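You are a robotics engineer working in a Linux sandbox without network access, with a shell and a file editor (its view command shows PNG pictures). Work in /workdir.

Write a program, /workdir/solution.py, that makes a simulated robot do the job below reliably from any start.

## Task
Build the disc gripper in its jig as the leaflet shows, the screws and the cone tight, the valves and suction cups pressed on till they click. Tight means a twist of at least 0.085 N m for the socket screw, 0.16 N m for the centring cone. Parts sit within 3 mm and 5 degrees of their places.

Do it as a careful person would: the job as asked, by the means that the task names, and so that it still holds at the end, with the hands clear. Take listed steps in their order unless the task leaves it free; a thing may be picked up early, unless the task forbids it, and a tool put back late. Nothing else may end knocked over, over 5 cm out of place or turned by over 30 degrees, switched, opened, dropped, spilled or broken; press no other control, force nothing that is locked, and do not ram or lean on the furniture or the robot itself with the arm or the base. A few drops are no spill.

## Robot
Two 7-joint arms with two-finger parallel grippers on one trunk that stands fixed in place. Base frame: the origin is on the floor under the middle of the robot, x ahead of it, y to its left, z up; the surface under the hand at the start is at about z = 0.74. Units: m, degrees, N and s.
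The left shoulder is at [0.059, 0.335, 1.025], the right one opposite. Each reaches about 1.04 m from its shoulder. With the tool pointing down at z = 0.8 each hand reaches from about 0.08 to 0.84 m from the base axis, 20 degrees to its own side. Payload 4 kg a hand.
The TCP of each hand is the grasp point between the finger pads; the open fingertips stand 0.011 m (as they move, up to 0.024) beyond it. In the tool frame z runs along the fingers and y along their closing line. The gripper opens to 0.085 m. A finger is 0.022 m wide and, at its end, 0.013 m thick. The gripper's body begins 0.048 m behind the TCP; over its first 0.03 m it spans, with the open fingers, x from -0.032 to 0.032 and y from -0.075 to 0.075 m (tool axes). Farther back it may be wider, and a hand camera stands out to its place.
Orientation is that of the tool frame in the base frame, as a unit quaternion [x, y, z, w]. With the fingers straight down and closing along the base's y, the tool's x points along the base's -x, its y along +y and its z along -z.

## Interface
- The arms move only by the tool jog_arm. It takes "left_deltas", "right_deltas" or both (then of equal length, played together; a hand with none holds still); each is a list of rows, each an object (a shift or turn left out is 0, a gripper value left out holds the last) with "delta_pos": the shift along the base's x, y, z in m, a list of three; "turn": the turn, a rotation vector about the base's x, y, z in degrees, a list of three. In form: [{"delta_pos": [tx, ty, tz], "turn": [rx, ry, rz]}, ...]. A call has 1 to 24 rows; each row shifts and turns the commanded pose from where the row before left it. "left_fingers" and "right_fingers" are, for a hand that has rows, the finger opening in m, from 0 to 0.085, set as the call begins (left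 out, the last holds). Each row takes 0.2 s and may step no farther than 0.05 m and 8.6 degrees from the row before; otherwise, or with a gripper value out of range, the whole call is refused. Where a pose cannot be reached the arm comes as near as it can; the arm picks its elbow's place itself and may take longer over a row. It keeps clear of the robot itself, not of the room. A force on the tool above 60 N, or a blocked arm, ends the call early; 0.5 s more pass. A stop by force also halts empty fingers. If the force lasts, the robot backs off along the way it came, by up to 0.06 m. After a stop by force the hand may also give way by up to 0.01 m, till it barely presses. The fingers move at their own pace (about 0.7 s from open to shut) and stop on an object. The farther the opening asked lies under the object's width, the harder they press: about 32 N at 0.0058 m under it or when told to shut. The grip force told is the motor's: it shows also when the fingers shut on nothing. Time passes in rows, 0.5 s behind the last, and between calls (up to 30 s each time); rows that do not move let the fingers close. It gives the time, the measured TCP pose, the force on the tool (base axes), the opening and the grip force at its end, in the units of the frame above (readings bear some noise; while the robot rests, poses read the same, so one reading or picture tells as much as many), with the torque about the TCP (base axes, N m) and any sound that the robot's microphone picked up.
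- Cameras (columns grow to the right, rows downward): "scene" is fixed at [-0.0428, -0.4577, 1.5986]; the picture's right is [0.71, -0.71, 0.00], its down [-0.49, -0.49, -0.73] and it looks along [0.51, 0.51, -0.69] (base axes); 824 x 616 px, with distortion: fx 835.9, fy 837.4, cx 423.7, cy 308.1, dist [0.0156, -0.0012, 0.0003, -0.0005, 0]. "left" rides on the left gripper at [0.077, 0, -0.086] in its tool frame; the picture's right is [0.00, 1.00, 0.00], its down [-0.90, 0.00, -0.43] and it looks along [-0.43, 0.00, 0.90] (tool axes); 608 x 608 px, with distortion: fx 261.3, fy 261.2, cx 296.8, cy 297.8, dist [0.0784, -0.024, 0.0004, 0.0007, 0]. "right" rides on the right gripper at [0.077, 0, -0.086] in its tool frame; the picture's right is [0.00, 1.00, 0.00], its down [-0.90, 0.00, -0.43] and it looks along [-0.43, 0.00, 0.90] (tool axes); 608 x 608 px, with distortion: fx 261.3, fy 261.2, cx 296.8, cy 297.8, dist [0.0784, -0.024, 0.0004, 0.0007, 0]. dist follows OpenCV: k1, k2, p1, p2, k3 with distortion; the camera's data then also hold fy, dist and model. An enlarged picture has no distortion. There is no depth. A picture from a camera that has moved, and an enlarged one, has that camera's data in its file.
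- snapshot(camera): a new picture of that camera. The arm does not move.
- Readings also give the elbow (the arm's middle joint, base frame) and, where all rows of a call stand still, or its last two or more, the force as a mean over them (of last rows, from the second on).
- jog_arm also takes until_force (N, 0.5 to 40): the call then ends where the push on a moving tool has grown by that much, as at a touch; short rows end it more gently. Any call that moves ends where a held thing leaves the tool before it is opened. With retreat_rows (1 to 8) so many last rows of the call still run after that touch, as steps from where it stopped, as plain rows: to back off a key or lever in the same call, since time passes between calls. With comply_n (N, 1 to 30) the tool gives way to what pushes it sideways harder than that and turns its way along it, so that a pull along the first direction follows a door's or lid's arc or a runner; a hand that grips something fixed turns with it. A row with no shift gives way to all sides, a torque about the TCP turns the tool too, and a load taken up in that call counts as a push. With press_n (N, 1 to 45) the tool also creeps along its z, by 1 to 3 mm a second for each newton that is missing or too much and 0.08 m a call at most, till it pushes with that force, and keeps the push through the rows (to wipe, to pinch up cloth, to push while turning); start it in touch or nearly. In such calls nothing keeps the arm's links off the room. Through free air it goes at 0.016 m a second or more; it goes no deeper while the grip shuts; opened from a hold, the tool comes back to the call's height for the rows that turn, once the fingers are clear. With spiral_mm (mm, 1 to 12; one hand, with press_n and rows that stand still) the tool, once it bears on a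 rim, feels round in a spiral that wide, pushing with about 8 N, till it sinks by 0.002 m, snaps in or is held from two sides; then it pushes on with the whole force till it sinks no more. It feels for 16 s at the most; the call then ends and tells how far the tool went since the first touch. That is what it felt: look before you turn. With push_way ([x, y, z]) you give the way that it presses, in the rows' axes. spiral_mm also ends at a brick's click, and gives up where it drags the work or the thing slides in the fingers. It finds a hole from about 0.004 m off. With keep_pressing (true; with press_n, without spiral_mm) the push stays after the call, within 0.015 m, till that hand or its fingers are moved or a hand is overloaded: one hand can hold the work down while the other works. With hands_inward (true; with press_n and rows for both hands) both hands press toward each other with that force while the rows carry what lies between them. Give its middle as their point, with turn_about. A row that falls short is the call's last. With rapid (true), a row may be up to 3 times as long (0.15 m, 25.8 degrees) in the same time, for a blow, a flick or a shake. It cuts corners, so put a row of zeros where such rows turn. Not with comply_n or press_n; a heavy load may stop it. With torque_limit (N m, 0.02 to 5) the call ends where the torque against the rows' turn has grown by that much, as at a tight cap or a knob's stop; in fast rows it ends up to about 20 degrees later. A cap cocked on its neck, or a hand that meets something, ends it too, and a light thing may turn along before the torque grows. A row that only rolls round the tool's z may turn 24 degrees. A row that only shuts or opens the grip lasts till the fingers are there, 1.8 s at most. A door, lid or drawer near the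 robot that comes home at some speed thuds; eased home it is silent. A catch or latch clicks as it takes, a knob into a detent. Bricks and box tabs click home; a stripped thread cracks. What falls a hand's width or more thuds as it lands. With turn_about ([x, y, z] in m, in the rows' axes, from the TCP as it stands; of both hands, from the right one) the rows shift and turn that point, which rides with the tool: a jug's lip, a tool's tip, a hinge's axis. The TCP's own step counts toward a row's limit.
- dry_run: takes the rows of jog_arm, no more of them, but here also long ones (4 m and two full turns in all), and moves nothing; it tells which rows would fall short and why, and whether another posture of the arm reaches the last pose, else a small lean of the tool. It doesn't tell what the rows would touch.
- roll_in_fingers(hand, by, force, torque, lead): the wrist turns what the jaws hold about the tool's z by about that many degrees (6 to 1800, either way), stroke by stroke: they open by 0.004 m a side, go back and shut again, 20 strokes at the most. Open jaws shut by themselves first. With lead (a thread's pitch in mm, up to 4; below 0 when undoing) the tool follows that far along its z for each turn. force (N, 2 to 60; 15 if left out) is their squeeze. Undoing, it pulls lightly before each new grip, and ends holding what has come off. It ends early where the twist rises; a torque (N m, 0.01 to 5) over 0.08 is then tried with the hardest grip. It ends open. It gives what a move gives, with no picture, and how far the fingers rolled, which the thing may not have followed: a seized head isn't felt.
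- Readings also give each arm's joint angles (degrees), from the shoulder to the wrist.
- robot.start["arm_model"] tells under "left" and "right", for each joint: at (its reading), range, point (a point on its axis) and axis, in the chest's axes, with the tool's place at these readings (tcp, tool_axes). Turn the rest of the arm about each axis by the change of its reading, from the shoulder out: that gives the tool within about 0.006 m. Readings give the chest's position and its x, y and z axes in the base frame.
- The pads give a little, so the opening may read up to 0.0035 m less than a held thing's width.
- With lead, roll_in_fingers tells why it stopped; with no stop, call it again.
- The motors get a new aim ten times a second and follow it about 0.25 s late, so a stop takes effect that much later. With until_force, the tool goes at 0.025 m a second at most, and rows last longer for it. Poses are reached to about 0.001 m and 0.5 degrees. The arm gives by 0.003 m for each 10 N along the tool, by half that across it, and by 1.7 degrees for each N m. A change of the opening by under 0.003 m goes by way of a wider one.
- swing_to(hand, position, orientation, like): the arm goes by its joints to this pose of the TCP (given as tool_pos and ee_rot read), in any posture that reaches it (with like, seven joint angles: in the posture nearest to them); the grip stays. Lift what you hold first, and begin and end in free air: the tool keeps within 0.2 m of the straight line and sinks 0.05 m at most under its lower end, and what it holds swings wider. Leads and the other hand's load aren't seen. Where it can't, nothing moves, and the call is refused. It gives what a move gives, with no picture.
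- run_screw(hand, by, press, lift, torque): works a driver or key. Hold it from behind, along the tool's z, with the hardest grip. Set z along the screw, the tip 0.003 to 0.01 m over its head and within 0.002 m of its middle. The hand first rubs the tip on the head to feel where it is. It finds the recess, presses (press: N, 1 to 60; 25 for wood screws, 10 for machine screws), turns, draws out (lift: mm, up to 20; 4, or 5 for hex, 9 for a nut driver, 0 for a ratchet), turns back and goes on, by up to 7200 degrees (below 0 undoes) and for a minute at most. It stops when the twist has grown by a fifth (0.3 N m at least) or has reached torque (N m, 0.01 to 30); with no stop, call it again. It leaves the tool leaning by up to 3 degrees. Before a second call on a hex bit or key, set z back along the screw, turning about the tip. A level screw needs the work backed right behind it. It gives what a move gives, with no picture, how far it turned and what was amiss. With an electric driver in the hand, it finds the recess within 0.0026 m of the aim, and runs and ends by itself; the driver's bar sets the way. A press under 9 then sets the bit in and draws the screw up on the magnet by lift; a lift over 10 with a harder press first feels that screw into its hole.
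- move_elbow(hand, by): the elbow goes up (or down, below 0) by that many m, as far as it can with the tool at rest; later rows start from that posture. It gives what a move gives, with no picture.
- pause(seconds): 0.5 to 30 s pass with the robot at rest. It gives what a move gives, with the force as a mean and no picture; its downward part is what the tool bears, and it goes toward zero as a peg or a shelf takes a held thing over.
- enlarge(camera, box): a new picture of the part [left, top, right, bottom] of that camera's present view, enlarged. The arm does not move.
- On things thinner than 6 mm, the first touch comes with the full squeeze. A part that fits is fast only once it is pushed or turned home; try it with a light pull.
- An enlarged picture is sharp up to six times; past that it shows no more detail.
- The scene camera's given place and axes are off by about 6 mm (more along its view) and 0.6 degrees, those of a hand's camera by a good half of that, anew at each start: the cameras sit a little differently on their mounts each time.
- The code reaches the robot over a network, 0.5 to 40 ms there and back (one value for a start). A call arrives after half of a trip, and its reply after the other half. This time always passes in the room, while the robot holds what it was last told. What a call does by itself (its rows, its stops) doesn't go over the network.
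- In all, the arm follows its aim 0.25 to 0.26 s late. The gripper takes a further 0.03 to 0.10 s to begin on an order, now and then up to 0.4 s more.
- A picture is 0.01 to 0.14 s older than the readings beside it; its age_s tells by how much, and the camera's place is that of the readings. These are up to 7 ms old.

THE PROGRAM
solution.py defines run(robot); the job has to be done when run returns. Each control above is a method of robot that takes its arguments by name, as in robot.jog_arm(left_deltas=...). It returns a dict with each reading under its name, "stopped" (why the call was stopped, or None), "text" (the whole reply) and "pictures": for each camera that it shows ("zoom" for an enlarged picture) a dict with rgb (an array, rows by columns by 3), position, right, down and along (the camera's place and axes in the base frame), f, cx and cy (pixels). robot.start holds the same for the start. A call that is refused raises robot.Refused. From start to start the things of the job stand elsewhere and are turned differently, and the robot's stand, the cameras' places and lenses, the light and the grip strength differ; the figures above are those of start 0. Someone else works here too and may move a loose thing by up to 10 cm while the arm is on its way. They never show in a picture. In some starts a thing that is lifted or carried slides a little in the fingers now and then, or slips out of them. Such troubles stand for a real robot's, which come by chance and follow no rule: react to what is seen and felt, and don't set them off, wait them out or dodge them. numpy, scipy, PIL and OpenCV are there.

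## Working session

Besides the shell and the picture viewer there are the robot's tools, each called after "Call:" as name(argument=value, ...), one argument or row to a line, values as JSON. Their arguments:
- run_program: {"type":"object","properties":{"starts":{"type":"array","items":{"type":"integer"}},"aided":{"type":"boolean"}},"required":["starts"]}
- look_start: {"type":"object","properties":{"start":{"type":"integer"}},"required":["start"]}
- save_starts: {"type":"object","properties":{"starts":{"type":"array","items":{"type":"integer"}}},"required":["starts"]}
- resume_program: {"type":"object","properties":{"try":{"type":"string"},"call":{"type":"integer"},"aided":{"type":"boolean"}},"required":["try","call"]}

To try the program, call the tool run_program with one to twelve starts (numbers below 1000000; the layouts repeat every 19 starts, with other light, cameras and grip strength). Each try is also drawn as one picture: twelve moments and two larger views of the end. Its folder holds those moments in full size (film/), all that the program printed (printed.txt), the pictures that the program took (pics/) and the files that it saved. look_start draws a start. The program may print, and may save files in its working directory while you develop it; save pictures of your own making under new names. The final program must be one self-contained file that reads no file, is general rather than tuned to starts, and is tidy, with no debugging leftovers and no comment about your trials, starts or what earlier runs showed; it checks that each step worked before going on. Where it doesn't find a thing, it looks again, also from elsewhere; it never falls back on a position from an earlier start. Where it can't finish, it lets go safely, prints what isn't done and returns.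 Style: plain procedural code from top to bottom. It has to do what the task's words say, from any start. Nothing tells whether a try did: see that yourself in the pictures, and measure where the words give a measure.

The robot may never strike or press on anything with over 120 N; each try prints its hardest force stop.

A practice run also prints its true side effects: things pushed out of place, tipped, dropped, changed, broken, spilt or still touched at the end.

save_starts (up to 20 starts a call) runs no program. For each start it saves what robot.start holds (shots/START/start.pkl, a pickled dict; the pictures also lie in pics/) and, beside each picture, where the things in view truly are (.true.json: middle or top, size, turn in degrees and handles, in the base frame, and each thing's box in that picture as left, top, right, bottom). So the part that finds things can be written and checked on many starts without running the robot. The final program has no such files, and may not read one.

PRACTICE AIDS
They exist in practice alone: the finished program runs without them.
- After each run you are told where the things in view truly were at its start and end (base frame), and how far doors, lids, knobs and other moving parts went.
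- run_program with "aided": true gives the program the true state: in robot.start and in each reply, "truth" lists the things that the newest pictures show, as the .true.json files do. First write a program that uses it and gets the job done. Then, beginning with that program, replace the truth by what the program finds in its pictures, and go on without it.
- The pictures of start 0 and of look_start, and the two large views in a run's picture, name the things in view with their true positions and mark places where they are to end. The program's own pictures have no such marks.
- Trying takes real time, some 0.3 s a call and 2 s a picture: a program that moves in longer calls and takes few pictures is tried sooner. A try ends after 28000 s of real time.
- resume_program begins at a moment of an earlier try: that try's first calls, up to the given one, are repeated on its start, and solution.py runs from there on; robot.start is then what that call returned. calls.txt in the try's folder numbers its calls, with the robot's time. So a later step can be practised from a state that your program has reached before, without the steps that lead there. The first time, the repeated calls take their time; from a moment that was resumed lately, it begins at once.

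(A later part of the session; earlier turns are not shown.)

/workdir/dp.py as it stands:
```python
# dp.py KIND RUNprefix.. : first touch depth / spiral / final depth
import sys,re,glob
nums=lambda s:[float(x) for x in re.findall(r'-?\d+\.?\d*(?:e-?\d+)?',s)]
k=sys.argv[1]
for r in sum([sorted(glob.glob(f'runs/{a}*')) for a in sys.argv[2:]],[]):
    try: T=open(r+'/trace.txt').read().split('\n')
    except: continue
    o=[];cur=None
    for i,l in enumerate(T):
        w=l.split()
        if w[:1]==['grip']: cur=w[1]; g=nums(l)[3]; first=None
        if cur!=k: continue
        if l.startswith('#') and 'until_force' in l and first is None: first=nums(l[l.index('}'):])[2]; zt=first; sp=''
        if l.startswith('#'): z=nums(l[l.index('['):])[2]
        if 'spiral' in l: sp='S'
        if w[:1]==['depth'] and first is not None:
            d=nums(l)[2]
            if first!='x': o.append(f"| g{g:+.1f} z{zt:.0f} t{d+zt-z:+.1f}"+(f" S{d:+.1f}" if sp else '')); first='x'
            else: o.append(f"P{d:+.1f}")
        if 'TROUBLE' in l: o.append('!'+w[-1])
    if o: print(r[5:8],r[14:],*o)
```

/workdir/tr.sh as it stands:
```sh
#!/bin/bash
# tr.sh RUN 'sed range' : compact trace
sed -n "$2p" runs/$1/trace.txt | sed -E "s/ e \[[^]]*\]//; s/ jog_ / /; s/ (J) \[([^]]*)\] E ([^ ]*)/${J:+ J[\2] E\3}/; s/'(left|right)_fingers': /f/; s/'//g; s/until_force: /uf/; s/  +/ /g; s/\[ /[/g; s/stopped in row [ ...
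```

Call:
run_program(
  starts=[93,94,95,96,97,98,99,100,101,102,103,104],
)

```text
start 93: the program ran to its end; ended at 1699 s after 625 calls; force stops 0; side effects: none; picture: runs/040_start93/film.png
truly, at the start (base frame, m): wrist block middle [0.392, 0.156, 0.765], turned -16.0 degrees; cross plate middle [0.535, 0.246, 0.759], turned -173.0 degrees; coil spring middle [0.402, 0.063, 0.751], turned -14.0 degrees; coil spring middle [0.469, -0.281, 0.751], turned 125.0 degrees; coil spring middle [0.471, -0.125, 0.751], turned 175.0 degrees; coil spring middle [0.585, -0.116, 0.751], turned 178.0 degrees; socket screw middle [0.638, -0.17, 0.775], turned -90.0 degrees; socket screw middle [0.638, -0.21, 0.775], turned -90.0 degrees; centring cone middle [0.481, 0.432, 0.764], turned 179.0 degrees; red air valve middle [0.636, 0.39, 0.752], turned -124.0 degrees; red air valve middle [0.563, 0.096, 0.752], turned 44.0 degrees; red air valve middle [0.612, 0.0, 0.752], turned -135.0 degrees; red air valve middle [0.642, 0.151, 0.752], turned 22.0 degrees; suction cup middle [0.5, 0.122, 0.751], turned -11.0 degrees; suction cup middle [0.418, -0.257, 0.751], turned 171.0 degrees; suction cup middle [0.467, -0.08, 0.751], turned 152.0 degrees
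truly, at the end (base frame, m): wrist block middle [0.518, 0.02, 0.79], turned -90.0 degrees; cross plate middle [0.518, 0.02, 0.822], turned 180.0 degrees; coil spring middle [0.466, -0.032, 0.821], turned -56.0 degrees; coil spring middle [0.57, -0.032, 0.821], turned 122.0 degrees; coil spring middle [0.467, 0.072, 0.821], turned -131.0 degrees; coil spring middle [0.571, 0.071, 0.821], turned -142.0 degrees; socket screw middle [0.518, 0.039, 0.805], turned -88.0 degrees; socket screw middle [0.518, 0.001, 0.805], turned -125.0 degrees; centring cone middle [0.518, 0.02, 0.835], turned 179.0 degrees; red air valve middle [0.55, 0.052, 0.823], turned 43.0 degrees; red air valve middle [0.487, 0.052, 0.823], turned 143.0 degrees; red air valve middle [0.55, -0.012, 0.823], turned -152.0 degrees; red air valve middle [0.486, -0.012, 0.823], turned 21.0 degrees; suction cup middle [0.571, 0.072, 0.844], turned 111.0 degrees; suction cup middle [0.466, -0.032, 0.844], turned 145.0 degrees; suction cup middle [0.57, -0.033, 0.844], turned 47.0 degrees
Trying again, as the cup has shifted in the fingers.

start 94: the program ran to its end; ended at 1522 s after 564 calls; force stops 0; side effects: none; picture: runs/040_start94/film.png
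truly, at the start (base frame, m): wrist block middle [0.428, -0.073, 0.765], turned -49.0 degrees; cross plate middle [0.524, 0.525, 0.759], turned -129.0 degrees; coil spring middle [0.405, -0.276, 0.751], turned -41.0 degrees; coil spring middle [0.417, 0.118, 0.751], turned -149.0 degrees; coil spring middle [0.558, -0.295, 0.751], turned 4.0 degrees; coil spring middle [0.532, -0.115, 0.751], turned -105.0 degrees; socket screw middle [0.638, -0.12, 0.775], turned -90.0 degrees; socket screw middle [0.638, -0.16, 0.775], turned -90.0 degrees; centring cone middle [0.488, 0.278, 0.764], turned 88.0 degrees; red air valve middle [0.58, 0.351, 0.752], turned -2.0 degrees; red air valve middle [0.432, 0.237, 0.752], turned 157.0 degrees; red air valve middle [0.592, 0.28, 0.752], turned -132.0 degrees; red air valve middle [0.657, 0.161, 0.752], turned -28.0 degrees; suction cup middle [0.608, -0.04, 0.751], turned 139.0 degrees; suction cup middle [0.433, -0.235, 0.751], turned 83.0 degrees; suction cup middle [0.513, -0.189, 0.751], turned 6.0 degrees
truly, at the end (base frame, m): wrist block middle [0.518, 0.07, 0.79], turned -90.0 degrees; cross plate middle [0.518, 0.07, 0.822], turned 180.0 degrees; coil spring middle [0.466, 0.122, 0.821], turned -85.0 degrees; coil spring middle [0.466, 0.018, 0.821], turned 33.0 degrees; coil spring middle [0.57, 0.122, 0.821], turned 36.0 degrees; coil spring middle [0.57, 0.018, 0.821], turned -114.0 degrees; socket screw middle [0.518, 0.051, 0.805], turned -107.0 degrees; socket screw middle [0.518, 0.089, 0.805], turned 58.0 degrees; centring cone middle [0.518, 0.07, 0.835], turned 88.0 degrees; red air valve middle [0.55, 0.102, 0.823], turned 14.0 degrees; red air valve middle [0.55, 0.038, 0.823], turned 157.0 degrees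; red air valve middle [0.486, 0.038, 0.823], turned -133.0 degrees; red air valve middle [0.486, 0.102, 0.823], turned -40.0 degrees; suction cup middle [0.57, 0.122, 0.844], turned 92.0 degrees; suction cup middle [0.466, 0.123, 0.844], turned 84.0 degrees; suction cup middle [0.466, 0.018, 0.844], turned 5.0 degrees

start 95: the program ran to its end; ended at 1566 s after 579 calls; force stops 0; side effects: none; picture: runs/040_start95/film.png
truly, at the start (base frame, m): wrist block middle [0.47, 0.121, 0.765], turned -127.0 degrees; cross plate middle [0.603, 0.336, 0.759], turned -65.0 degrees; coil spring middle [0.561, -0.187, 0.751], turned -10.0 degrees; coil spring middle [0.35, -0.256, 0.751], turned -157.0 degrees; coil spring middle [0.601, -0.078, 0.751], turned 79.0 degrees; coil spring middle [0.649, -0.153, 0.751], turned -12.0 degrees; socket screw middle [0.588, -0.17, 0.775], turned -90.0 degrees; socket screw middle [0.588, -0.21, 0.775], turned -90.0 degrees; centring cone middle [0.42, 0.384, 0.764], turned 123.0 degrees; red air valve middle [0.547, 0.186, 0.752], turned 161.0 degrees; red air valve middle [0.389, 0.22, 0.752], turned 163.0 degrees; red air valve middle [0.372, 0.478, 0.752], turned -36.0 degrees; red air valve middle [0.58, -0.004, 0.752], turned -48.0 degrees; suction cup middle [0.593, 0.197, 0.751], turned -33.0 degrees; suction cup middle [0.651, -0.09, 0.751], turned 74.0 degrees; suction cup middle [0.62, 0.037, 0.751], turned 99.0 degrees
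truly, at the end (base frame, m): wrist block middle [0.468, 0.02, 0.79], turned -90.0 degrees; cross plate middle [0.468, 0.021, 0.822], turned -90.0 degrees; coil spring middle [0.52, -0.031, 0.821], turned 3.0 degrees; coil spring middle [0.416, 0.072, 0.821], turned -154.0 degrees; coil spring middle [0.416, -0.032, 0.821], turned 78.0 degrees; coil spring middle [0.52, 0.072, 0.821], turned 0.0 degrees; socket screw middle [0.468, 0.001, 0.805], turned -114.0 degrees; socket screw middle [0.468, 0.039, 0.805], turned 69.0 degrees; centring cone middle [0.468, 0.021, 0.835], turned 122.0 degrees; red air valve middle [0.5, 0.052, 0.823], turned 161.0 degrees; red air valve middle [0.436, 0.052, 0.823], turned 165.0 degrees; red air valve middle [0.5, -0.011, 0.823], turned -95.0 degrees; red air valve middle [0.436, -0.011, 0.823], turned 162.0 degrees; suction cup middle [0.415, 0.073, 0.844], turned -31.0 degrees; suction cup middle [0.416, -0.032, 0.844], turned 105.0 degrees; suction cup middle [0.52, -0.032, 0.844], turned 95.0 degrees

start 96: the program ran to its end; ended at 1768 s after 662 calls; force stops 0; side effects: none; picture: runs/040_start96/film.png
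truly, at the start (base frame, m): wrist block middle [0.541, 0.095, 0.765], turned -26.0 degrees; cross plate middle [0.559, 0.342, 0.759], turned -81.0 degrees; coil spring middle [0.652, -0.447, 0.751], turned -53.0 degrees; coil spring middle [0.523, -0.369, 0.751], turned -37.0 degrees; coil spring middle [0.611, -0.133, 0.751], turned -3.0 degrees; coil spring middle [0.523, -0.15, 0.751], turned 147.0 degrees; socket screw middle [0.688, -0.22, 0.775], turned -90.0 degrees; socket screw middle [0.688, -0.26, 0.775], turned -90.0 degrees; centring cone middle [0.715, 0.002, 0.764], turned 151.0 degrees; red air valve middle [0.463, 0.057, 0.752], turned 48.0 degrees; red air valve middle [0.45, 0.11, 0.752], turned -50.0 degrees; red air valve middle [0.611, 0.043, 0.752], turned -166.0 degrees; red air valve middle [0.686, 0.07, 0.752], turned 94.0 degrees; suction cup middle [0.591, -0.192, 0.751], turned -81.0 degrees; suction cup middle [0.471, -0.153, 0.751], turned 91.0 degrees; suction cup middle [0.656, -0.079, 0.751], turned 69.0 degrees
truly, at the end (base frame, m): wrist block middle [0.568, -0.03, 0.79], turned -90.0 degrees; cross plate middle [0.568, -0.03, 0.822], turned -180.0 degrees; coil spring middle [0.517, 0.023, 0.821], turned -39.0 degrees; coil spring middle [0.517, -0.081, 0.821], turned -40.0 degrees; coil spring middle [0.621, 0.023, 0.821], turned -33.0 degrees; coil spring middle [0.621, -0.081, 0.821], turned -107.0 degrees; socket screw middle [0.568, -0.048, 0.805], turned 61.0 degrees; socket screw middle [0.568, -0.011, 0.805], turned 58.0 degrees; centring cone middle [0.568, -0.03, 0.835], turned 106.0 degrees; red air valve middle [0.537, 0.002, 0.823], turned 75.0 degrees; red air valve middle [0.6, -0.061, 0.823], turned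 -51.0 degrees; red air valve middle [0.6, 0.002, 0.823], turned 32.0 degrees; red air valve middle [0.537, -0.061, 0.823], turned 109.0 degrees; suction cup middle [0.621, -0.082, 0.844], turned -83.0 degrees; suction cup middle [0.621, 0.023, 0.844], turned 107.0 degrees; suction cup middle [0.516, -0.082, 0.844], turned 114.0 degrees
Trying again, as the key has shifted in the fingers.

start 97: the program ran to its end; ended at 1680 s after 634 calls; force stops 0; side effects: none; picture: runs/040_start97/film.png
truly, at the start (base frame, m): wrist block middle [0.379, 0.034, 0.765], turned 84.0 degrees; cross plate middle [0.471, 0.168, 0.759], turned 1.0 degrees; coil spring middle [0.342, -0.072, 0.751], turned -77.0 degrees; coil spring middle [0.626, -0.078, 0.751], turned -41.0 degrees; coil spring middle [0.588, -0.197, 0.751], turned 79.0 degrees; coil spring middle [0.44, -0.533, 0.751], turned -53.0 degrees; socket screw middle [0.588, -0.32, 0.775], turned -90.0 degrees; socket screw middle [0.588, -0.36, 0.775], turned -90.0 degrees; centring cone middle [0.352, -0.211, 0.764], turned -59.0 degrees; red air valve middle [0.532, -0.032, 0.752], turned 64.0 degrees; red air valve middle [0.368, 0.279, 0.752], turned -144.0 degrees; red air valve middle [0.516, -0.09, 0.752], turned -133.0 degrees; red air valve middle [0.445, -0.005, 0.752], turned 37.0 degrees; suction cup middle [0.444, -0.244, 0.751], turned 89.0 degrees; suction cup middle [0.391, -0.401, 0.751], turned -94.0 degrees; suction cup middle [0.607, -0.142, 0.751], turned 140.0 degrees
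truly, at the end (base frame, m): wrist block middle [0.468, -0.13, 0.79], turned 90.0 degrees; cross plate middle [0.468, -0.129, 0.822], turned 0.0 degrees; coil spring middle [0.519, -0.077, 0.821], turned -100.0 degrees; coil spring middle [0.416, -0.182, 0.821], turned -116.0 degrees; coil spring middle [0.416, -0.078, 0.821], turned 82.0 degrees; coil spring middle [0.52, -0.181, 0.821], turned -43.0 degrees; socket screw middle [0.468, -0.149, 0.805], turned 71.0 degrees; socket screw middle [0.468, -0.111, 0.805], turned 22.0 degrees; centring cone middle [0.468, -0.129, 0.835], turned -119.0 degrees; red air valve middle [0.5, -0.161, 0.823], turned -85.0 degrees; red air valve middle [0.436, -0.098, 0.823], turned -175.0 degrees; red air valve middle [0.436, -0.161, 0.823], turned 79.0 degrees; red air valve middle [0.5, -0.098, 0.823], turned 11.0 degrees; suction cup middle [0.416, -0.182, 0.844], turned -136.0 degrees; suction cup middle [0.521, -0.182, 0.844], turned -93.0 degrees; suction cup middle [0.415, -0.077, 0.844], turned 122.0 degrees
Trying again, as the valve is not where it was.

start 98: the program ran to its end; ended at 1631 s after 591 calls; force stops 0; side effects: none; picture: runs/040_start98/film.png
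truly, at the start (base frame, m): wrist block middle [0.636, -0.101, 0.765], turned 17.0 degrees; cross plate middle [0.611, 0.221, 0.759], turned 91.0 degrees; coil spring middle [0.727, -0.108, 0.751], turned -129.0 degrees; coil spring middle [0.634, -0.19, 0.751], turned -137.0 degrees; coil spring middle [0.62, -0.282, 0.751], turned 90.0 degrees; coil spring middle [0.518, -0.47, 0.751], turned 159.0 degrees; socket screw middle [0.688, -0.27, 0.775], turned -90.0 degrees; socket screw middle [0.688, -0.31, 0.775], turned -90.0 degrees; centring cone middle [0.545, -0.16, 0.764], turned 80.0 degrees; red air valve middle [0.505, 0.233, 0.752], turned -22.0 degrees; red air valve middle [0.613, 0.121, 0.752], turned 45.0 degrees; red air valve middle [0.461, 0.174, 0.752], turned 143.0 degrees; red air valve middle [0.469, 0.013, 0.752], turned 133.0 degrees; suction cup middle [0.509, -0.404, 0.751], turned -101.0 degrees; suction cup middle [0.496, -0.237, 0.751], turned 41.0 degrees; suction cup middle [0.6, 0.024, 0.751], turned 81.0 degrees
truly, at the end (base frame, m): wrist block middle [0.568, -0.08, 0.79], turned 90.0 degrees; cross plate middle [0.568, -0.08, 0.822], turned 91.0 degrees; coil spring middle [0.517, -0.134, 0.821], turned -126.0 degrees; coil spring middle [0.621, -0.131, 0.821], turned -150.0 degrees; coil spring middle [0.619, -0.027, 0.821], turned 123.0 degrees; coil spring middle [0.515, -0.029, 0.821], turned 162.0 degrees; socket screw middle [0.568, -0.061, 0.805], turned 72.0 degrees; centring cone middle [0.568, -0.08, 0.835], turned -39.0 degrees; red air valve middle [0.537, -0.113, 0.823], turned -18.0 degrees; red air valve middle [0.536, -0.049, 0.823], turned 31.0 degrees; red air valve middle [0.599, -0.047, 0.823],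 turned 150.0 degrees; red air valve middle [0.601, -0.111, 0.823], turned 147.0 degrees; suction cup middle [0.517, -0.133, 0.844], turned 41.0 degrees; suction cup middle [0.619, -0.026, 0.844], turned 56.0 degrees; suction cup middle [0.515, -0.029, 0.844], turned 107.0 degrees; short tonearm middle [0.537, 0.745, 0.772], turned -90.0 degrees

start 99: the program ran to its end; ended at 1578 s after 582 calls; force stops 0; side effects: none; picture: runs/040_start99/film.png
truly, at the start (base frame, m): wrist block middle [0.411, 0.078, 0.765], turned -28.0 degrees; cross plate middle [0.623, 0.282, 0.759], turned -56.0 degrees; coil spring middle [0.681, -0.062, 0.751], turned -60.0 degrees; coil spring middle [0.476, -0.1, 0.751], turned 105.0 degrees; coil spring middle [0.442, -0.216, 0.751], turned 129.0 degrees; coil spring middle [0.435, -0.14, 0.751], turned -48.0 degrees; socket screw middle [0.638, -0.12, 0.775], turned -90.0 degrees; socket screw middle [0.638, -0.16, 0.775], turned -90.0 degrees; centring cone middle [0.693, 0.039, 0.764], turned 132.0 degrees; red air valve middle [0.474, 0.321, 0.752], turned -25.0 degrees; red air valve middle [0.6, 0.415, 0.752], turned 132.0 degrees; red air valve middle [0.416, 0.254, 0.752], turned 92.0 degrees; red air valve middle [0.582, 0.152, 0.752], turned 89.0 degrees; suction cup middle [0.701, -0.208, 0.751], turned 1.0 degrees; suction cup middle [0.527, -0.234, 0.751], turned 34.0 degrees; suction cup middle [0.386, -0.185, 0.751], turned -137.0 degrees
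truly, at the end (base frame, m): wrist block middle [0.518, 0.07, 0.79], turned -90.0 degrees; cross plate middle [0.518, 0.07, 0.822], turned -90.0 degrees; coil spring middle [0.57, 0.018, 0.821], turned -116.0 degrees; coil spring middle [0.467, 0.122, 0.821], turned 105.0 degrees; coil spring middle [0.466, 0.018, 0.821], turned 121.0 degrees; coil spring middle [0.571, 0.121, 0.821], turned -55.0 degrees; socket screw middle [0.518, 0.089, 0.805], turned -120.0 degrees; socket screw middle [0.518, 0.051, 0.805], turned -106.0 degrees; centring cone middle [0.518, 0.07, 0.835], turned 132.0 degrees; red air valve middle [0.55, 0.102, 0.823], turned -27.0 degrees; red air valve middle [0.486, 0.038, 0.823], turned 115.0 degrees; red air valve middle [0.486, 0.102, 0.823], turned 97.0 degrees; red air valve middle [0.55, 0.038, 0.823], turned -99.0 degrees; suction cup middle [0.466, 0.123, 0.844], turned -29.0 degrees; suction cup middle [0.57, 0.017, 0.844], turned 32.0 degrees; suction cup middle [0.465, 0.018, 0.844], turned -148.0 degrees
Trying again, as the key has shifted in the fingers.
Trying again, as the valve has shifted in the fingers.

start 100: the program ran to its end; ended at 1780 s after 662 calls; force stops 0; side effects: none; picture: runs/040_start100/film.png
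truly, at the start (base frame, m): wrist block middle [0.731, 0.128, 0.765], turned -156.0 degrees; cross plate middle [0.638, 0.529, 0.759], turned 73.0 degrees; coil spring middle [0.455, 0.158, 0.751], turned 55.0 degrees; coil spring middle [0.527, 0.037, 0.751], turned -4.0 degrees; coil spring middle [0.498, -0.031, 0.751], turned 139.0 degrees; coil spring middle [0.546, -0.031, 0.751], turned 108.0 degrees; socket screw middle [0.688, -0.07, 0.775], turned -90.0 degrees; socket screw middle [0.688, -0.11, 0.775], turned -90.0 degrees; centring cone middle [0.674, 0.264, 0.764], turned 103.0 degrees; red air valve middle [0.544, 0.335, 0.752], turned 94.0 degrees; red air valve middle [0.445, 0.443, 0.752], turned 40.0 degrees; red air valve middle [0.556, 0.254, 0.752], turned -82.0 degrees; red air valve middle [0.518, 0.1, 0.752], turned 116.0 degrees; suction cup middle [0.673, 0.048, 0.751], turned -25.0 degrees; suction cup middle [0.464, 0.115, 0.751], turned 129.0 degrees; suction cup middle [0.514, -0.232, 0.751], turned -125.0 degrees
truly, at the end (base frame, m): wrist block middle [0.568, 0.12, 0.79], turned -90.0 degrees; cross plate middle [0.568, 0.12, 0.822], turned 90.0 degrees; coil spring middle [0.62, 0.068, 0.821], turned 24.0 degrees; coil spring middle [0.62, 0.171, 0.821], turned -79.0 degrees; coil spring middle [0.516, 0.171, 0.821], turned -149.0 degrees; coil spring middle [0.516, 0.068, 0.821], turned 108.0 degrees; socket screw middle [0.568, 0.139, 0.805], turned -115.0 degrees; socket screw middle [0.568, 0.101, 0.805], turned -139.0 degrees; centring cone middle [0.568, 0.12, 0.835], turned 103.0 degrees; red air valve middle [0.536, 0.151, 0.823], turned -129.0 degrees; red air valve middle [0.6, 0.151, 0.823], turned 40.0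 degrees; red air valve middle [0.6, 0.088, 0.823], turned -128.0 degrees; red air valve middle [0.536, 0.088, 0.823], turned 130.0 degrees; suction cup middle [0.62, 0.067, 0.844], turned -9.0 degrees; suction cup middle [0.62, 0.172, 0.844], turned 177.0 degrees; suction cup middle [0.515, 0.172, 0.844], turned -122.0 degrees
Trying again, as the valve is not where it was.
Trying again, as the key has shifted in the fingers.
Trying again, as the key has shifted in the fingers.
Trying again, as the key needs a fresh grip.
Trying again, as the key has shifted in the fingers.

start 101: the program ran to its end; ended at 2103 s after 777 calls; force stops 0; side effects: none; picture: runs/040_start101/film.png
truly, at the start (base frame, m): wrist block middle [0.392, 0.127, 0.765], turned -81.0 degrees; cross plate middle [0.536, 0.253, 0.759], turned 117.0 degrees; coil spring middle [0.581, 0.095, 0.751], turned -134.0 degrees; coil spring middle [0.444, -0.174, 0.751], turned -148.0 degrees; coil spring middle [0.516, -0.413, 0.751], turned 97.0 degrees; coil spring middle [0.534, -0.366, 0.751], turned -72.0 degrees; socket screw middle [0.588, -0.17, 0.775], turned -90.0 degrees; socket screw middle [0.588, -0.21, 0.775], turned -90.0 degrees; centring cone middle [0.39, 0.276, 0.764], turned 115.0 degrees; red air valve middle [0.375, 0.362, 0.752], turned -93.0 degrees; red air valve middle [0.379, 0.217, 0.752], turned 74.0 degrees; red air valve middle [0.35, 0.458, 0.752], turned -18.0 degrees; red air valve middle [0.531, 0.107, 0.752], turned -101.0 degrees; suction cup middle [0.536, -0.08, 0.751], turned -60.0 degrees; suction cup middle [0.47, -0.097, 0.751], turned -169.0 degrees; suction cup middle [0.617, 0.041, 0.751], turned -39.0 degrees
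truly, at the end (base frame, m): wrist block middle [0.468, 0.02, 0.79], turned -90.0 degrees; cross plate middle [0.468, 0.02, 0.822], turned 90.0 degrees; coil spring middle [0.52, -0.032, 0.821], turned -127.0 degrees; coil spring middle [0.416, 0.072, 0.821], turned -160.0 degrees; coil spring middle [0.521, 0.071, 0.821], turned 133.0 degrees; coil spring middle [0.416, -0.032, 0.821], turned 32.0 degrees; socket screw middle [0.468, 0.001, 0.805], turned -156.0 degrees; socket screw middle [0.468, 0.039, 0.805], turned 68.0 degrees; centring cone middle [0.468, 0.02, 0.835], turned 114.0 degrees; red air valve middle [0.5, -0.012, 0.823], turned 111.0 degrees; red air valve middle [0.5, 0.051, 0.823], turned 79.0 degrees; red air valve middle [0.436, 0.051, 0.823], turned -157.0 degrees; red air valve middle [0.436, -0.012, 0.823], turned 18.0 degrees; suction cup middle [0.416, 0.072, 0.844], turned -60.0 degrees; suction cup middle [0.52, 0.072, 0.844], turned -32.0 degrees; suction cup middle [0.52, -0.033, 0.844], turned -33.0 degrees
Trying again, as the key has shifted in the fingers.
Trying again, as the key has shifted in the fingers.
Trying again, as the key has shifted in the fingers.
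Trying again, as the key needs a fresh grip.
Trying again, as the valve does not go in.
Trying again, as the valve does not click home.
Trying again, as the cup has shifted in the fingers.
Trying again, as the cup has slipped from the fingers.

start 102: the program ran to its end; ended at 1070 s after 449 calls; force stops 0; side effects: grip key on the floor; picture: runs/040_start102/film.png
truly, at the start (base frame, m): wrist block middle [0.606, 0.345, 0.765], turned -121.0 degrees; cross plate middle [0.765, -0.036, 0.759], turned 1.0 degrees; coil spring middle [0.569, -0.184, 0.751], turned 152.0 degrees; coil spring middle [0.577, -0.503, 0.751], turned 171.0 degrees; coil spring middle [0.485, -0.054, 0.751], turned 125.0 degrees; coil spring middle [0.542, -0.133, 0.751], turned 138.0 degrees; socket screw middle [0.738, -0.27, 0.775], turned -90.0 degrees; socket screw middle [0.738, -0.31, 0.775], turned -90.0 degrees; centring cone middle [0.691, 0.101, 0.764], turned -142.0 degrees; red air valve middle [0.487, 0.237, 0.752], turned -90.0 degrees; red air valve middle [0.74, 0.094, 0.752], turned 5.0 degrees; red air valve middle [0.615, 0.098, 0.752], turned -98.0 degrees; red air valve middle [0.588, 0.264, 0.752], turned 24.0 degrees; suction cup middle [0.532, -0.293, 0.751], turned -23.0 degrees; suction cup middle [0.735, -0.199, 0.751], turned -128.0 degrees; suction cup middle [0.585, -0.406, 0.751], turned 30.0 degrees
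truly, at the end (base frame, m): wrist block middle [0.618, -0.08, 0.79], turned -91.0 degrees; cross plate middle [0.618, -0.08, 0.822], turned -91.0 degrees; coil spring middle [0.569, -0.184, 0.751], turned 152.0 degrees; coil spring middle [0.577, -0.503, 0.751], turned 171.0 degrees; coil spring middle [0.485, -0.054, 0.751], turned 125.0 degrees; coil spring middle [0.523, 0.056, 0.751], turned -68.0 degrees; socket screw middle [0.618, -0.061, 0.805], turned 30.0 degrees; socket screw middle [0.618, -0.099, 0.805], turned -129.0 degrees; centring cone middle [0.691, 0.101, 0.764], turned -142.0 degrees; red air valve middle [0.487, 0.237, 0.752], turned -90.0 degrees; red air valve middle [0.74, 0.094, 0.752], turned 5.0 degrees; red air valve middle [0.615, 0.098, 0.752], turned -98.0 degrees; red air valve middle [0.588, 0.264, 0.752], turned 24.0 degrees; suction cup middle [0.532, -0.293, 0.751], turned -23.0 degrees; suction cup middle [0.735, -0.199, 0.751], turned -128.0 degrees; suction cup middle [0.585, -0.406, 0.751], turned 30.0 degrees
Trying again, as the plate has slipped from the fingers.
Trying again, as the key has shifted in the fingers.
Trying again, as the key has slipped from the fingers.
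Stopped, as these are not found: key. Still to do: screw the plate down and put the key back; screw the cone on; press the valves on; set the springs on the posts; press the cups on.

start 103: the program ran to its end; ended at 1566 s after 579 calls; force stops 0; side effects: none; picture: runs/040_start103/film.png
truly, at the start (base frame, m): wrist block middle [0.573, 0.141, 0.765], turned -123.0 degrees; cross plate middle [0.616, 0.287, 0.759], turned -5.0 degrees; coil spring middle [0.621, -0.044, 0.751], turned 31.0 degrees; coil spring middle [0.499, -0.14, 0.751], turned 61.0 degrees; coil spring middle [0.442, -0.1, 0.751], turned -104.0 degrees; coil spring middle [0.382, -0.122, 0.751], turned 56.0 degrees; socket screw middle [0.638, -0.17, 0.775], turned -90.0 degrees; socket screw middle [0.638, -0.21, 0.775], turned -90.0 degrees; centring cone middle [0.62, -0.093, 0.764], turned 106.0 degrees; red air valve middle [0.38, 0.309, 0.752], turned 74.0 degrees; red air valve middle [0.524, 0.307, 0.752], turned -90.0 degrees; red air valve middle [0.387, 0.379, 0.752], turned 84.0 degrees; red air valve middle [0.684, 0.014, 0.752], turned 54.0 degrees; suction cup middle [0.399, 0.106, 0.751], turned -151.0 degrees; suction cup middle [0.426, -0.276, 0.751], turned 124.0 degrees; suction cup middle [0.616, 0.06, 0.751], turned -141.0 degrees
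truly, at the end (base frame, m): wrist block middle [0.518, 0.02, 0.79], turned -89.0 degrees; cross plate middle [0.518, 0.02, 0.822], turned -90.0 degrees; coil spring middle [0.571, -0.032, 0.821], turned 33.0 degrees; coil spring middle [0.466, 0.072, 0.821], turned 55.0 degrees; coil spring middle [0.571, 0.072, 0.821], turned -169.0 degrees; coil spring middle [0.466, -0.032, 0.821], turned 56.0 degrees; socket screw middle [0.518, 0.039, 0.805], turned -110.0 degrees; socket screw middle [0.518, 0.001, 0.805], turned -118.0 degrees; centring cone middle [0.518, 0.02, 0.835], turned 106.0 degrees; red air valve middle [0.55, -0.012, 0.823], turned 50.0 degrees; red air valve middle [0.486, -0.012, 0.823], turned -90.0 degrees; red air valve middle [0.486, 0.052, 0.823], turned 51.0 degrees; red air valve middle [0.55, 0.052, 0.823], turned 87.0 degrees; suction cup middle [0.571, -0.032, 0.844], turned -137.0 degrees; suction cup middle [0.466, 0.072, 0.844], turned 123.0 degrees; suction cup middle [0.466, -0.032, 0.844], turned -126.0 degrees
Trying again, as the key has shifted in the fingers.

start 104: the program ran to its end; ended at 1669 s after 613 calls; force stops 0; side effects: none; picture: runs/040_start104/film.png
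truly, at the start (base frame, m): wrist block middle [0.47, 0.16, 0.765], turned -58.0 degrees; cross plate middle [0.6, 0.16, 0.759], turned -175.0 degrees; coil spring middle [0.513, -0.075, 0.751], turned -128.0 degrees; coil spring middle [0.779, -0.054, 0.751], turned -105.0 degrees; coil spring middle [0.461, -0.269, 0.751], turned -101.0 degrees; coil spring middle [0.728, -0.072, 0.751], turned -91.0 degrees; socket screw middle [0.688, -0.22, 0.775], turned -90.0 degrees; socket screw middle [0.688, -0.26, 0.775], turned -90.0 degrees; centring cone middle [0.531, -0.192, 0.764], turned -137.0 degrees; red air valve middle [0.459, 0.28, 0.752], turned -74.0 degrees; red air valve middle [0.606, 0.436, 0.752], turned 7.0 degrees; red air valve middle [0.504, 0.339, 0.752], turned 69.0 degrees; red air valve middle [0.648, 0.301, 0.752], turned -165.0 degrees; suction cup middle [0.635, -0.091, 0.751], turned 93.0 degrees; suction cup middle [0.729, -0.127, 0.751], turned 7.0 degrees; suction cup middle [0.462, -0.06, 0.751], turned 105.0 degrees
truly, at the end (base frame, m): wrist block middle [0.568, -0.03, 0.79], turned -90.0 degrees; cross plate middle [0.568, -0.03, 0.822], turned 179.0 degrees; coil spring middle [0.621, 0.021, 0.821], turned 125.0 degrees; coil spring middle [0.62, -0.083, 0.821], turned 150.0 degrees; coil spring middle [0.516, -0.082, 0.821], turned -48.0 degrees; socket screw middle [0.568, -0.049, 0.805], turned 61.0 degrees; centring cone middle [0.568, -0.03, 0.835], turned -138.0 degrees; red air valve middle [0.536, -0.062, 0.823], turned -68.0 degrees; red air valve middle [0.6, 0.001, 0.823], turned 9.0 degrees; red air valve middle [0.599, -0.062, 0.823], turned 67.0 degrees; red air valve middle [0.536, 0.002, 0.823], turned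 165.0 degrees; suction cup middle [0.621, 0.021, 0.844], turned 120.0 degrees; suction cup middle [0.516, 0.022, 0.844], turned 7.0 degrees; suction cup middle [0.62, -0.083, 0.844], turned 30.0 degrees; suction cup middle [0.515, -0.082, 0.844], turned -22.0 degrees; t-handle hex key middle [0.688, -0.323, 0.822], turned -90.0 degrees
```

```bash
cd /workdir; grep -c . /dev/null; grep -h STICKTEST runs/040_*/trace.txt | tr '\n' ' '; python3 pf.py 040; python3 dp.py screw 040; n=$(grep -n "key has shifted" runs/040_start102/trace.txt | head -1 | cut -d: -f1); W=200 ./tr.sh 040_start102 $((n-10)),$((n+40)) T
```

```text
0
  STICKTEST -4.1   STICKTEST -4.3   STICKTEST -4.5   STICKTEST -5.5   STICKTEST -4.6   STICKTEST -4.5   STICKTEST -4.4   STICKTEST -4.6   STICKTEST -4.0   STICKTEST -5.4   STICKTEST -4.6   STICKTEST -4.2   STICKTEST -5.5   STICKTEST -4.5   STICKTEST -3.4   STICKTEST -5.2   STICKTEST -0.6   STICKTEST -4.8   STICKTEST -3.8   STICKTEST -4.4   STICKTEST -4.4   STICKTEST -4.7   STICKTEST -4.6   STICKTEST -4.1 040_start100 cup - gx -1.5 sw 0.1 D [-0.0, -0.0, -4.0] | 12:-0.7 (4.5,11) | 12:-1.1 (3.8,12) | 18:-1.8 (3.5,17) | 24:-5.4 (4.7,24)*
040_start101 valve S gx -3.3 sw 0.3 D [6.4, 1.9, 3.0] | 12:-0.3 (2.2,12) | 12:-0.5 (1.2,11) | 18:-0.8 (2.6,17) | 24:-1.0 (3.3,25) | 30:-3.2 (4.2,29)
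040_start101 cup - gx -0.0 sw -0.1 D [0.1, 0.0, -3.9] | 12:-2.3 (2.8,12) | 12:-2.2 (2.0,11) | 18:-2.3 (2.5,16) | 24:-5.1 (4.7,24)*
040_start103 cup - gx 0.9 sw 0.3 D [0.0, 0.0, -3.9] | 12:-2.5 (4.4,13) | 12:-2.7 (3.4,12) | 18:-3.3 (1.4,18) | 24:-6.3 (3.2,24)*
040_start104 cup - gx -3.9 sw 0.2 D [0.0, -0.0, -3.8] | 12:-1.5 (5.0,12) | 12:-2.4 (4.1,12) | 18:-3.5 (1.7,18) | 24:-7.8 (1.5,24)*
040_start94 cup - gx 0.0 sw -0.1 D [-0.0, 0.0, 0.1] | 12:-6.4 (3.5,12) | 12:-6.8 (4.1,12) | 18:-7.5 (3.7,17) | 24:-10.4 (4.8,24)*
040_start95 cup - gx -0.7 sw 0.0 D [0.0, -0.0, -4.0] | 12:-1.2 (5.7,11) | 12:-0.5 (4.3,11) | 18:-3.2 (1.1,18) | 24:-5.1 (2.0,24)*
040_start95 cup - gx -0.5 sw 0.4 D [-0.0, 0.0, 0.2] | 12:-5.4 (5.3,11) | 12:-5.9 (4.4,12) | 18:-7.2 (2.4,17) | 24:-9.1 (3.2,24)*
040_start96 cup - gx 2.8 sw -0.1 D [-0.1, -0.1, -4.0] | 12:-6.1 (2.5,12) | 12:-6.3 (4.0,12) | 18:-6.8 (4.2,18) | 24:-9.3 (4.4,23)*
040_start98 valve - gx -0.2 sw 0.4 D [-0.0, 0.0, -0.6] | 12:-2.7 (1.8,12) | 12:-2.8 (2.9,11) | 18:-3.1 (1.2,18) | 24:-3.8 (2.5,24)*
('cup', 'direct', 12.0, True) 20
('cup', 'direct', 18.0, True) 2
('cup', 'direct', 24.0, True) 8
('cup', 'spiral', 0, True) 10
('cup', 'spiral', 12.0, True) 3
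('cup', 'spiral', 18.0, True) 1
('valve', 'direct', 12.0, True) 21
('valve', 'direct', 24.0, True) 1
('valve', 'spiral', 0, True) 9
('valve', 'spiral', 12.0, True) 13
('valve', 'spiral', 30.0, False) 1
040 100 | g-0.0 z844 t+8.3 S-0.6 | g-0.7 z848 t+10.8 S-0.5 !fingers !fingers P-4.0 !grip !fingers P-4.1
040 101 | g-0.0 z838 t-0.1 S-3.5 | g+0.3 z842 t+3.4 S-0.4 !fingers !fingers !fingers P-4.0 !grip P-4.0
040 102 | g-0.0 z845 t+9.3 S-0.3 | g+0.1 z837 t+0.2 S-0.7 !fingers !fingers
040 103 | g-0.0 z836 t-0.4 S-0.6 | g+0.3 z848 t+8.9 S-2.8 !fingers P+6.1
040 104 | g-0.0 z837 t+0.1 S-1.3 | g+0.3 z848 t+10.0 S-0.2 P-4.1
040 93 | g-0.0 z846 t+8.8 S+0.0 | g-0.3 z838 t+0.0 S-1.5 P-4.1
040 94 | g-0.0 z838 t-0.1 S-1.5 | g+0.3 z839 t+0.1 S-1.0 P-4.0
040 95 | g-0.0 z836 t+0.1 S+1.1 | g+0.1 z838 t-0.1 S-1.7 P-4.0
040 96 | g-0.0 z837 t+0.0 S-2.4 | g-0.1 z838 t+0.0 S-1.4 !fingers P-4.0
040 97 | g-0.0 z837 t+2.1 S+1.1 | g+0.3 z838 t-0.0 S-1.2 P-4.0
040 98 | g-0.0 z837 t+0.0 S-0.5 | g-0.6 z838 t+1.0 S-0.7 P-3.9
040 99 | g-0.0 z837 t+0.0 S-2.4 | g-0.6 z837 t+0.0 S+0.3 !fingers P-4.0
#147 399.4 r [671.2 -200.7 860. ] y-107 F [0.0, 0.3, -0.1] T [-0.02, 0.05, 0.01] o 0.0157 40.8 
#148 402.9 r [639.6 -97.9 844.5] y-16 F [-0.5, 0.3, -0.6] T [0.01, -0.04, -0.01] o 0.0157 40.6 
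 measure plate 37 [-0.4 -0. 2.1 -0.1 -0.1 0.7] [617.3 -79.3 803.7] 0.86 
 tip 38 [0.3 -0.03 100.46] 0.9
#151 409.1 r [639.1 -98. 831.7] y-16 F [0.0, -0.5, 0.4] T [0.04, -0.02, 0.02] o 0.0157 41.4 
#152 411.4 r {uf4} [639.1 -98.2 819.9] y-16 F [-0.4, 0.1, 1.1] T [-0.03, 0.04, -0.02] o 0.0157 40.7 [TOUCH]
 measure plate 39 [0.4 -1. -1.1 -0. -0.1 0. ] [617.6 -80.2 802.6] 0.86 
#154 418.0 r [643. -99.6 830.7] y-16 F [-0.2, 0.7, 0.2] T [0.02, 0.02, 0.02] o 0.0157 40.5 
#155 419.9 r [626.3 -97.4 825.5] y15 F [-0.4, -0.6, -0.5] T [-0.03, 0.01, 0.0] o 0.0157 41.2 
 tip 40 [-0.57 -0.01 109.81] 0.78
!! TROUBLE the key has shifted in the fingers
 head 41 [0. 0. 0. 0. 0. 0.] [618.9 -99.5 821.8] 0.78
#157 422.2 r [623.3 -98.2 870.5] y15 F [0.0, 0.1, -0.3] T [0.02, 0.02, 0.02] o 0.0157 41.4 
 handle 42 [-1.65 0. 110.8 ] 
#159 424.5 r [639.3 -99.4 845.8] y-16 F [0.2, 0.8, 0.0] T [0.0, -0.01, 0.03] o 0.0157 40.9 
 measure plate 43 [0.7 -0. -0.2 0.1 0.1 -0. ] [618.3 -80.2 802.4] 0.86 
 tip 44 [-0.96 0. 110.82] 0.9
#162 430.9 r [640. -99.5 830.4] y-16 F [-0.5, 0.9, -0.6] T [-0.02, 0.01, 0.02] o 0.0157 40.8 
#163 434.4 r {uf4} [640. -99.3 809.6] y-16 F [-0.1, 0.0, 0.9] T [0.01, 0.04, 0.01] o 0.0157 40.8 [TOUCH]
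 measure plate 45 [-1.3 -0.7 0.1 -0.1 0.1 -0.2] [617. -80.9 802.6] 0.84 
#165 440.8 r [640. -99.2 830.5] y-16 F [0.9, 0.3, 0.1] T [0.03, -0.03, 0.0] o 0.0157 40.2 
#166 442.7 r [626.7 -97.3 825.8] y15 F [0.6, 0.2, -0.8] T [0.01, 0.0, 0.01] o 0.0157 40.7 
 tip 46 [-0.51 -0.01 109.78] 0.92
 head 47 [-0.4 0.3 -0. 0. -0. -5.1] [618.4 -99.2 821.8] 0.8
#168 444.9 r [618.5 -99.1 824.7] y10 F [0.1, 0.2, -0.3] T [0.02, 0.0, 0.02] o 0.0157 40.5 
#169 447.6 r [618.5 -99.1 816.3] y10 F [-1.6, -0.2, 4.6] T [0.0, 0.13, -0.01] o 0.0157 41.1 
#170 453.1 r {torque_limit: 0.1} [618.4 -99.1 815.8] y-168 F [-0.2, -0.3, 4.0] T [-0.02, 0.12, 0.02] o 0.0157 40.7 
#171 457.1 r {torque_limit: 0.1} [618.5 -99.2 815.5] y-288 F [-2.3, -0.2, 5.0] T [0.01, 0.28, -0.02] o 0.0157 40.7 
#172 457.8 r [618.5 -99.2 815.5] y-284 F [-2.1, 1.2, 4.7] T [0.09, 0.19, 0.03] o 0.0157 40.6 
#173 459.9 r [618.6 -99.2 825.4] y-284 F [0.0, 1.3, -0.9] T [0.02, 0.04, 0.05] o 0.0157 40.9 
#174 465.2 r [622.9 -98.7 825.5] y-96 F [-0.2, 0.3, -0.9] T [-0.01, 0.0, 0.02] o 0.0157 40.2 
#175 468.9 r [626.6 -97.5 825.5] y12 F [-0.7, 0.0, -0.5] T [-0.02, 0.01, -0.01] o 0.0157 40.5 
 tip 48 [-0.51 0.05 109.78] 0.92
 head 49 [0.1 0.6 0. 0. 0. -53.6] [618.6 -98.6 821.7] 0.78
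#177 471.0 r [618.7 -98.7 824.8] y19 F [0.4, 0.1, -0.4] T [0.0, 0.01, -0.01] o 0.0157 41.1 
#178 473.7 r [618.7 -98.7 816.4] y19 F [-0.2, -0.3, 3.2] T [-0.04, 0.01, -0.02] o 0.0157 41.2 
#179 479.2 r {torque_limit: 0.1} [618.7 -98.6 815.9] y-161 F [-1.4, -2.1, 3.4] T [-0.17, 0.17, 0.0] o 0.0157 40.8 
#180 483.3 r {torque_limit: 0.1} [618.4 -98.6 815.5] y-287 F [-0.8, -0.2, 2.8] T [-0.03, 0.1, 0.0] o 0.0157 40.7 
#181 484.1 r [618.4 -98.6 815.5] y-283 F [-1.4, -1.7, 5.8] T [-0.09, 0.16, -0.01] o 0.0157 40.8 
#182 486.2 r [618.3 -98.8 825.5] y-283 F [-0.5, -0.3, -0.7] T [0.0, -0.02, 0.03] o 0.0157 41.0 
#183 491.5 r [623.2 -98.2 825.3] y-96 F [-0.5, 0.0, -0.1] T [0.01, -0.01, -0.06] o 0.0157 40.7 
#184 495.2 r [626.4 -96.8 825.2] y12 F [-0.4, -0.1, -0.2] T [0.02, -0.02, 0.0] o 0.0157 40.9 
 tip 50 [-0.54 0.03 109.78] 0.91
 head 51 [-1.1 -0.2 -0. 0. 0. -53.2] [617.5 -98.8 821.2] 0.81
#186 497.6 r [617.7 -99.1 824.2] y19 F [-0.8, 0.2, -1.0] T [-0.03, 0.02, -0.03] o 0.0157 40.7 
#187 500.3 r [617.7 -99.1 815.8] y19 F [-0.5, 0.2, 3.2] T [-0.01, 0.02, 0.01] o 0.0157 40.5 
#188 505.8 r {torque_limit: 0.1} [617.8 -99. 815.3] y-160 F [-1.0, -0.8, 4.7] T [-0.14, 0.08, 0.04] o 0.0157 40.8 
#189 509.9 r {torque_limit: 0.1} [617.8 -99.1 814.9] y-287 F [-0.4, 0.0, 4.2] T [-0.05, -0.01, -0.01] o 0.0157 40.8 
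#190 510.6 r [617.8 -99.1 814.9] y-283 F [-0.5, -0.7, 4.2] T [-0.05, -0.07, 0.0] o 0.0157 40.3 
#191 512.8 r [617.6 -98.9 824.8] y-283 F [0.4, 0.6, 0.3] T [-0.01, -0.01, -0.01] o 0.0157 40.5 
#192 518.1 r [621.7 -98.1 824.7] y-95 F [1.3, -0.3, -0.2] T [0.01, -0.02, 0.0] o 0.0157 40.8 
```

```bash
cd /workdir && n=$(grep -n "key has slipped" runs/040_start102/trace.txt | head -1 | cut -d: -f1); W=220 ./tr.sh 040_start102 $((n-22)),$((n+6)) T; grep -c . runs/040_start102/trace.txt; for r in runs/040_*; do grep -A4 STICKTEST $r/trace.txt | grep "^#" | sed -E 's/.* F (\[[^]]*\]).*/\1/' | awk '{printf "%s ",$3} END{print ""}'; done
```

```text
#317 849.8 r {torque_limit: 0.1} [618.1 -60.4 811.6] y-152 F [0.2, 0.4, 3.7] T [-0.07, 0.02, 0.02] o 0.0157 40.3 
#318 854.1 r {torque_limit: 0.1} [618.2 -60.3 811.2] y-284 F [-0.5, 0.1, 4.3] T [-0.05, 0.0, 0.0] o 0.0157 40.9 
#319 854.9 r [618.2 -60.4 811.2] y-280 F [1.0, -0.1, 4.6] T [-0.12, -0.11, 0.01] o 0.0157 41.1 
#320 857.0 r [617.7 -60.3 821.2] y-280 F [0.3, 0.1, -0.6] T [0.01, 0.0, -0.02] o 0.0157 40.9 
#321 862.3 r [622.4 -60.3 821. ] y-92 F [0.0, 0.0, 0.0] T [-0.01, 0.01, 0.01] o 0.0157 41.5 
#322 866.1 r [626.3 -58.6 820.9] y15 F [0.7, 0.0, -0.3] T [-0.04, -0.01, 0.0] o 0.0157 40.8 
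 tip 83 [-0.72 -0.03 109.9 ] 0.92
 head 84 [-0.2 -0.6 -0. 0. 0. -48.9] [618. -60.9 816.9] 0.81
#324 868.5 r [618. -61. 819.9] y27 F [0.1, -0.3, -1.3] T [0.02, 0.0, 0.02] o 0.0157 41.2 
#325 871.2 r [618.1 -60.7 811.5] y27 F [0.7, 2.1, 1.7] T [0.16, -0.08, 0.0] o 0.0157 41.0 
#326 875.4 r {torque_limit: 0.1} [617.8 -61.6 812.6] y-91 F [0.3, 0.2, 0.6] T [0.08, 0.01, 0.0] o 0.0157 41.0 [the torque grew by the amount asked; ]
#327 876.8 r [617.9 -61.5 812.7] y-94 F [-0.4, -0.2, -0.4] T [-0.03, 0.0, 0.05] o 0.0157 41.2 
#328 878.1 r [617.8 -61.6 812.7] y-96 F [0.3, -0.4, 1.0] T [-0.05, -0.03, 0.11] o 0.0157 40.7 
#329 879.4 r [617.8 -61.6 812.7] y-98 F [0.0, -0.4, -0.1] T [-0.07, 0.02, 0.14] o 0.0157 40.9 
#330 880.7 r [618.1 -61.4 812.5] y-101 F [-0.7, 0.5, 2.4] T [-0.05, 0.04, 0.18] o 0.0157 41.0 
#331 881.4 r [618.4 -61.3 812.3] y-100 F [-0.4, 0.6, 2.5] T [-0.02, 0.07, -0.01] o 0.0157 40.3 
#332 883.5 r [618.4 -61.3 822.3] y-100 F [-0.5, -1.0, -4.5] T [-0.2, 0.07, 0.05] o 0.0157 40.7 
 STICKTEST -4.5
#333 885.5 r [618.3 -61.1 812.6] y-100 F [-0.3, -0.3, 0.4] T [-0.12, 0.06, 0.0] o 0.0157 40.5 
#334 886.2 r [618.1 -61. 812.6] y-94 F [-1.0, 0.0, 1.0] T [0.1, 0.12, 0.02] o 0.0157 40.8 
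#335 888.3 r [618.4 -61. 822.5] y-94 F [0.3, -0.7, -0.8] T [0.02, -0.01, -0.03] o 0.0157 40.8 
 handle 85 [-0.94 0. 110.25] 
!! TROUBLE the key has slipped from the fingers
#337 893.9 r [697.5 -281. 968.8] y-219 F [-0.5, -1.4, 0.4] T [0.09, -0.03, 0.03] o 0.0 29.8 [heard: thud, thud, thud, thud, the held thing left the tool; ]
#338 895.9 r [609.1 -263.3 1095.4] y-180 F [0.3, 0.3, -0.2] T [-0.01, 0.01, 0.0] o 0.0 29.5 
 scan 86 0.3 + [] - [] cut 1
#340 897.7 r [673.5 -267.7 1085.8] y-180 F [-0.1, 0.5, 0.1] T [0.03, -0.01, 0.0] o 0.0 29.2 
 scan 87 0.3 + [] - [] cut 0
#342 900.4 r [598.1 -108.7 1092.5] y-180 F [0.0, 0.2, 0.2] T [0.0, -0.01, 0.0] o 0.0 29.2 
488
-1.0] -0.9] -1.0] -0.7] 0.6] -0.4] 
-1.8] 0.1] -0.2] -0.7] 0.4] -0.4] 
0.6] 1.2] 0.1] 0.4] 1.0] -0.8] 
-2.4] -0.9] -0.8] -2.2] -0.6] -0.8] 
0.3] -1.0] 0.1] -1.7] -0.7] 0.0] 
1.9] -0.3] -0.6] -1.0] -0.3] -0.6] 
-0.8] -1.0] -0.3] 0.8] 0.2] -0.4] 
2.2] -0.2] -1.0] -1.5] -0.4] -1.5] 
-1.5] -0.4] 0.4] -0.2] -0.4] 
-1.0] -0.3] -0.5] 2.1] -0.1] -0.2] 
-2.3] -1.5] 0.0] 1.0] -0.4] -1.0] 
0.5] -0.5] -0.7] -2.2] 0.3] -0.4] 
```

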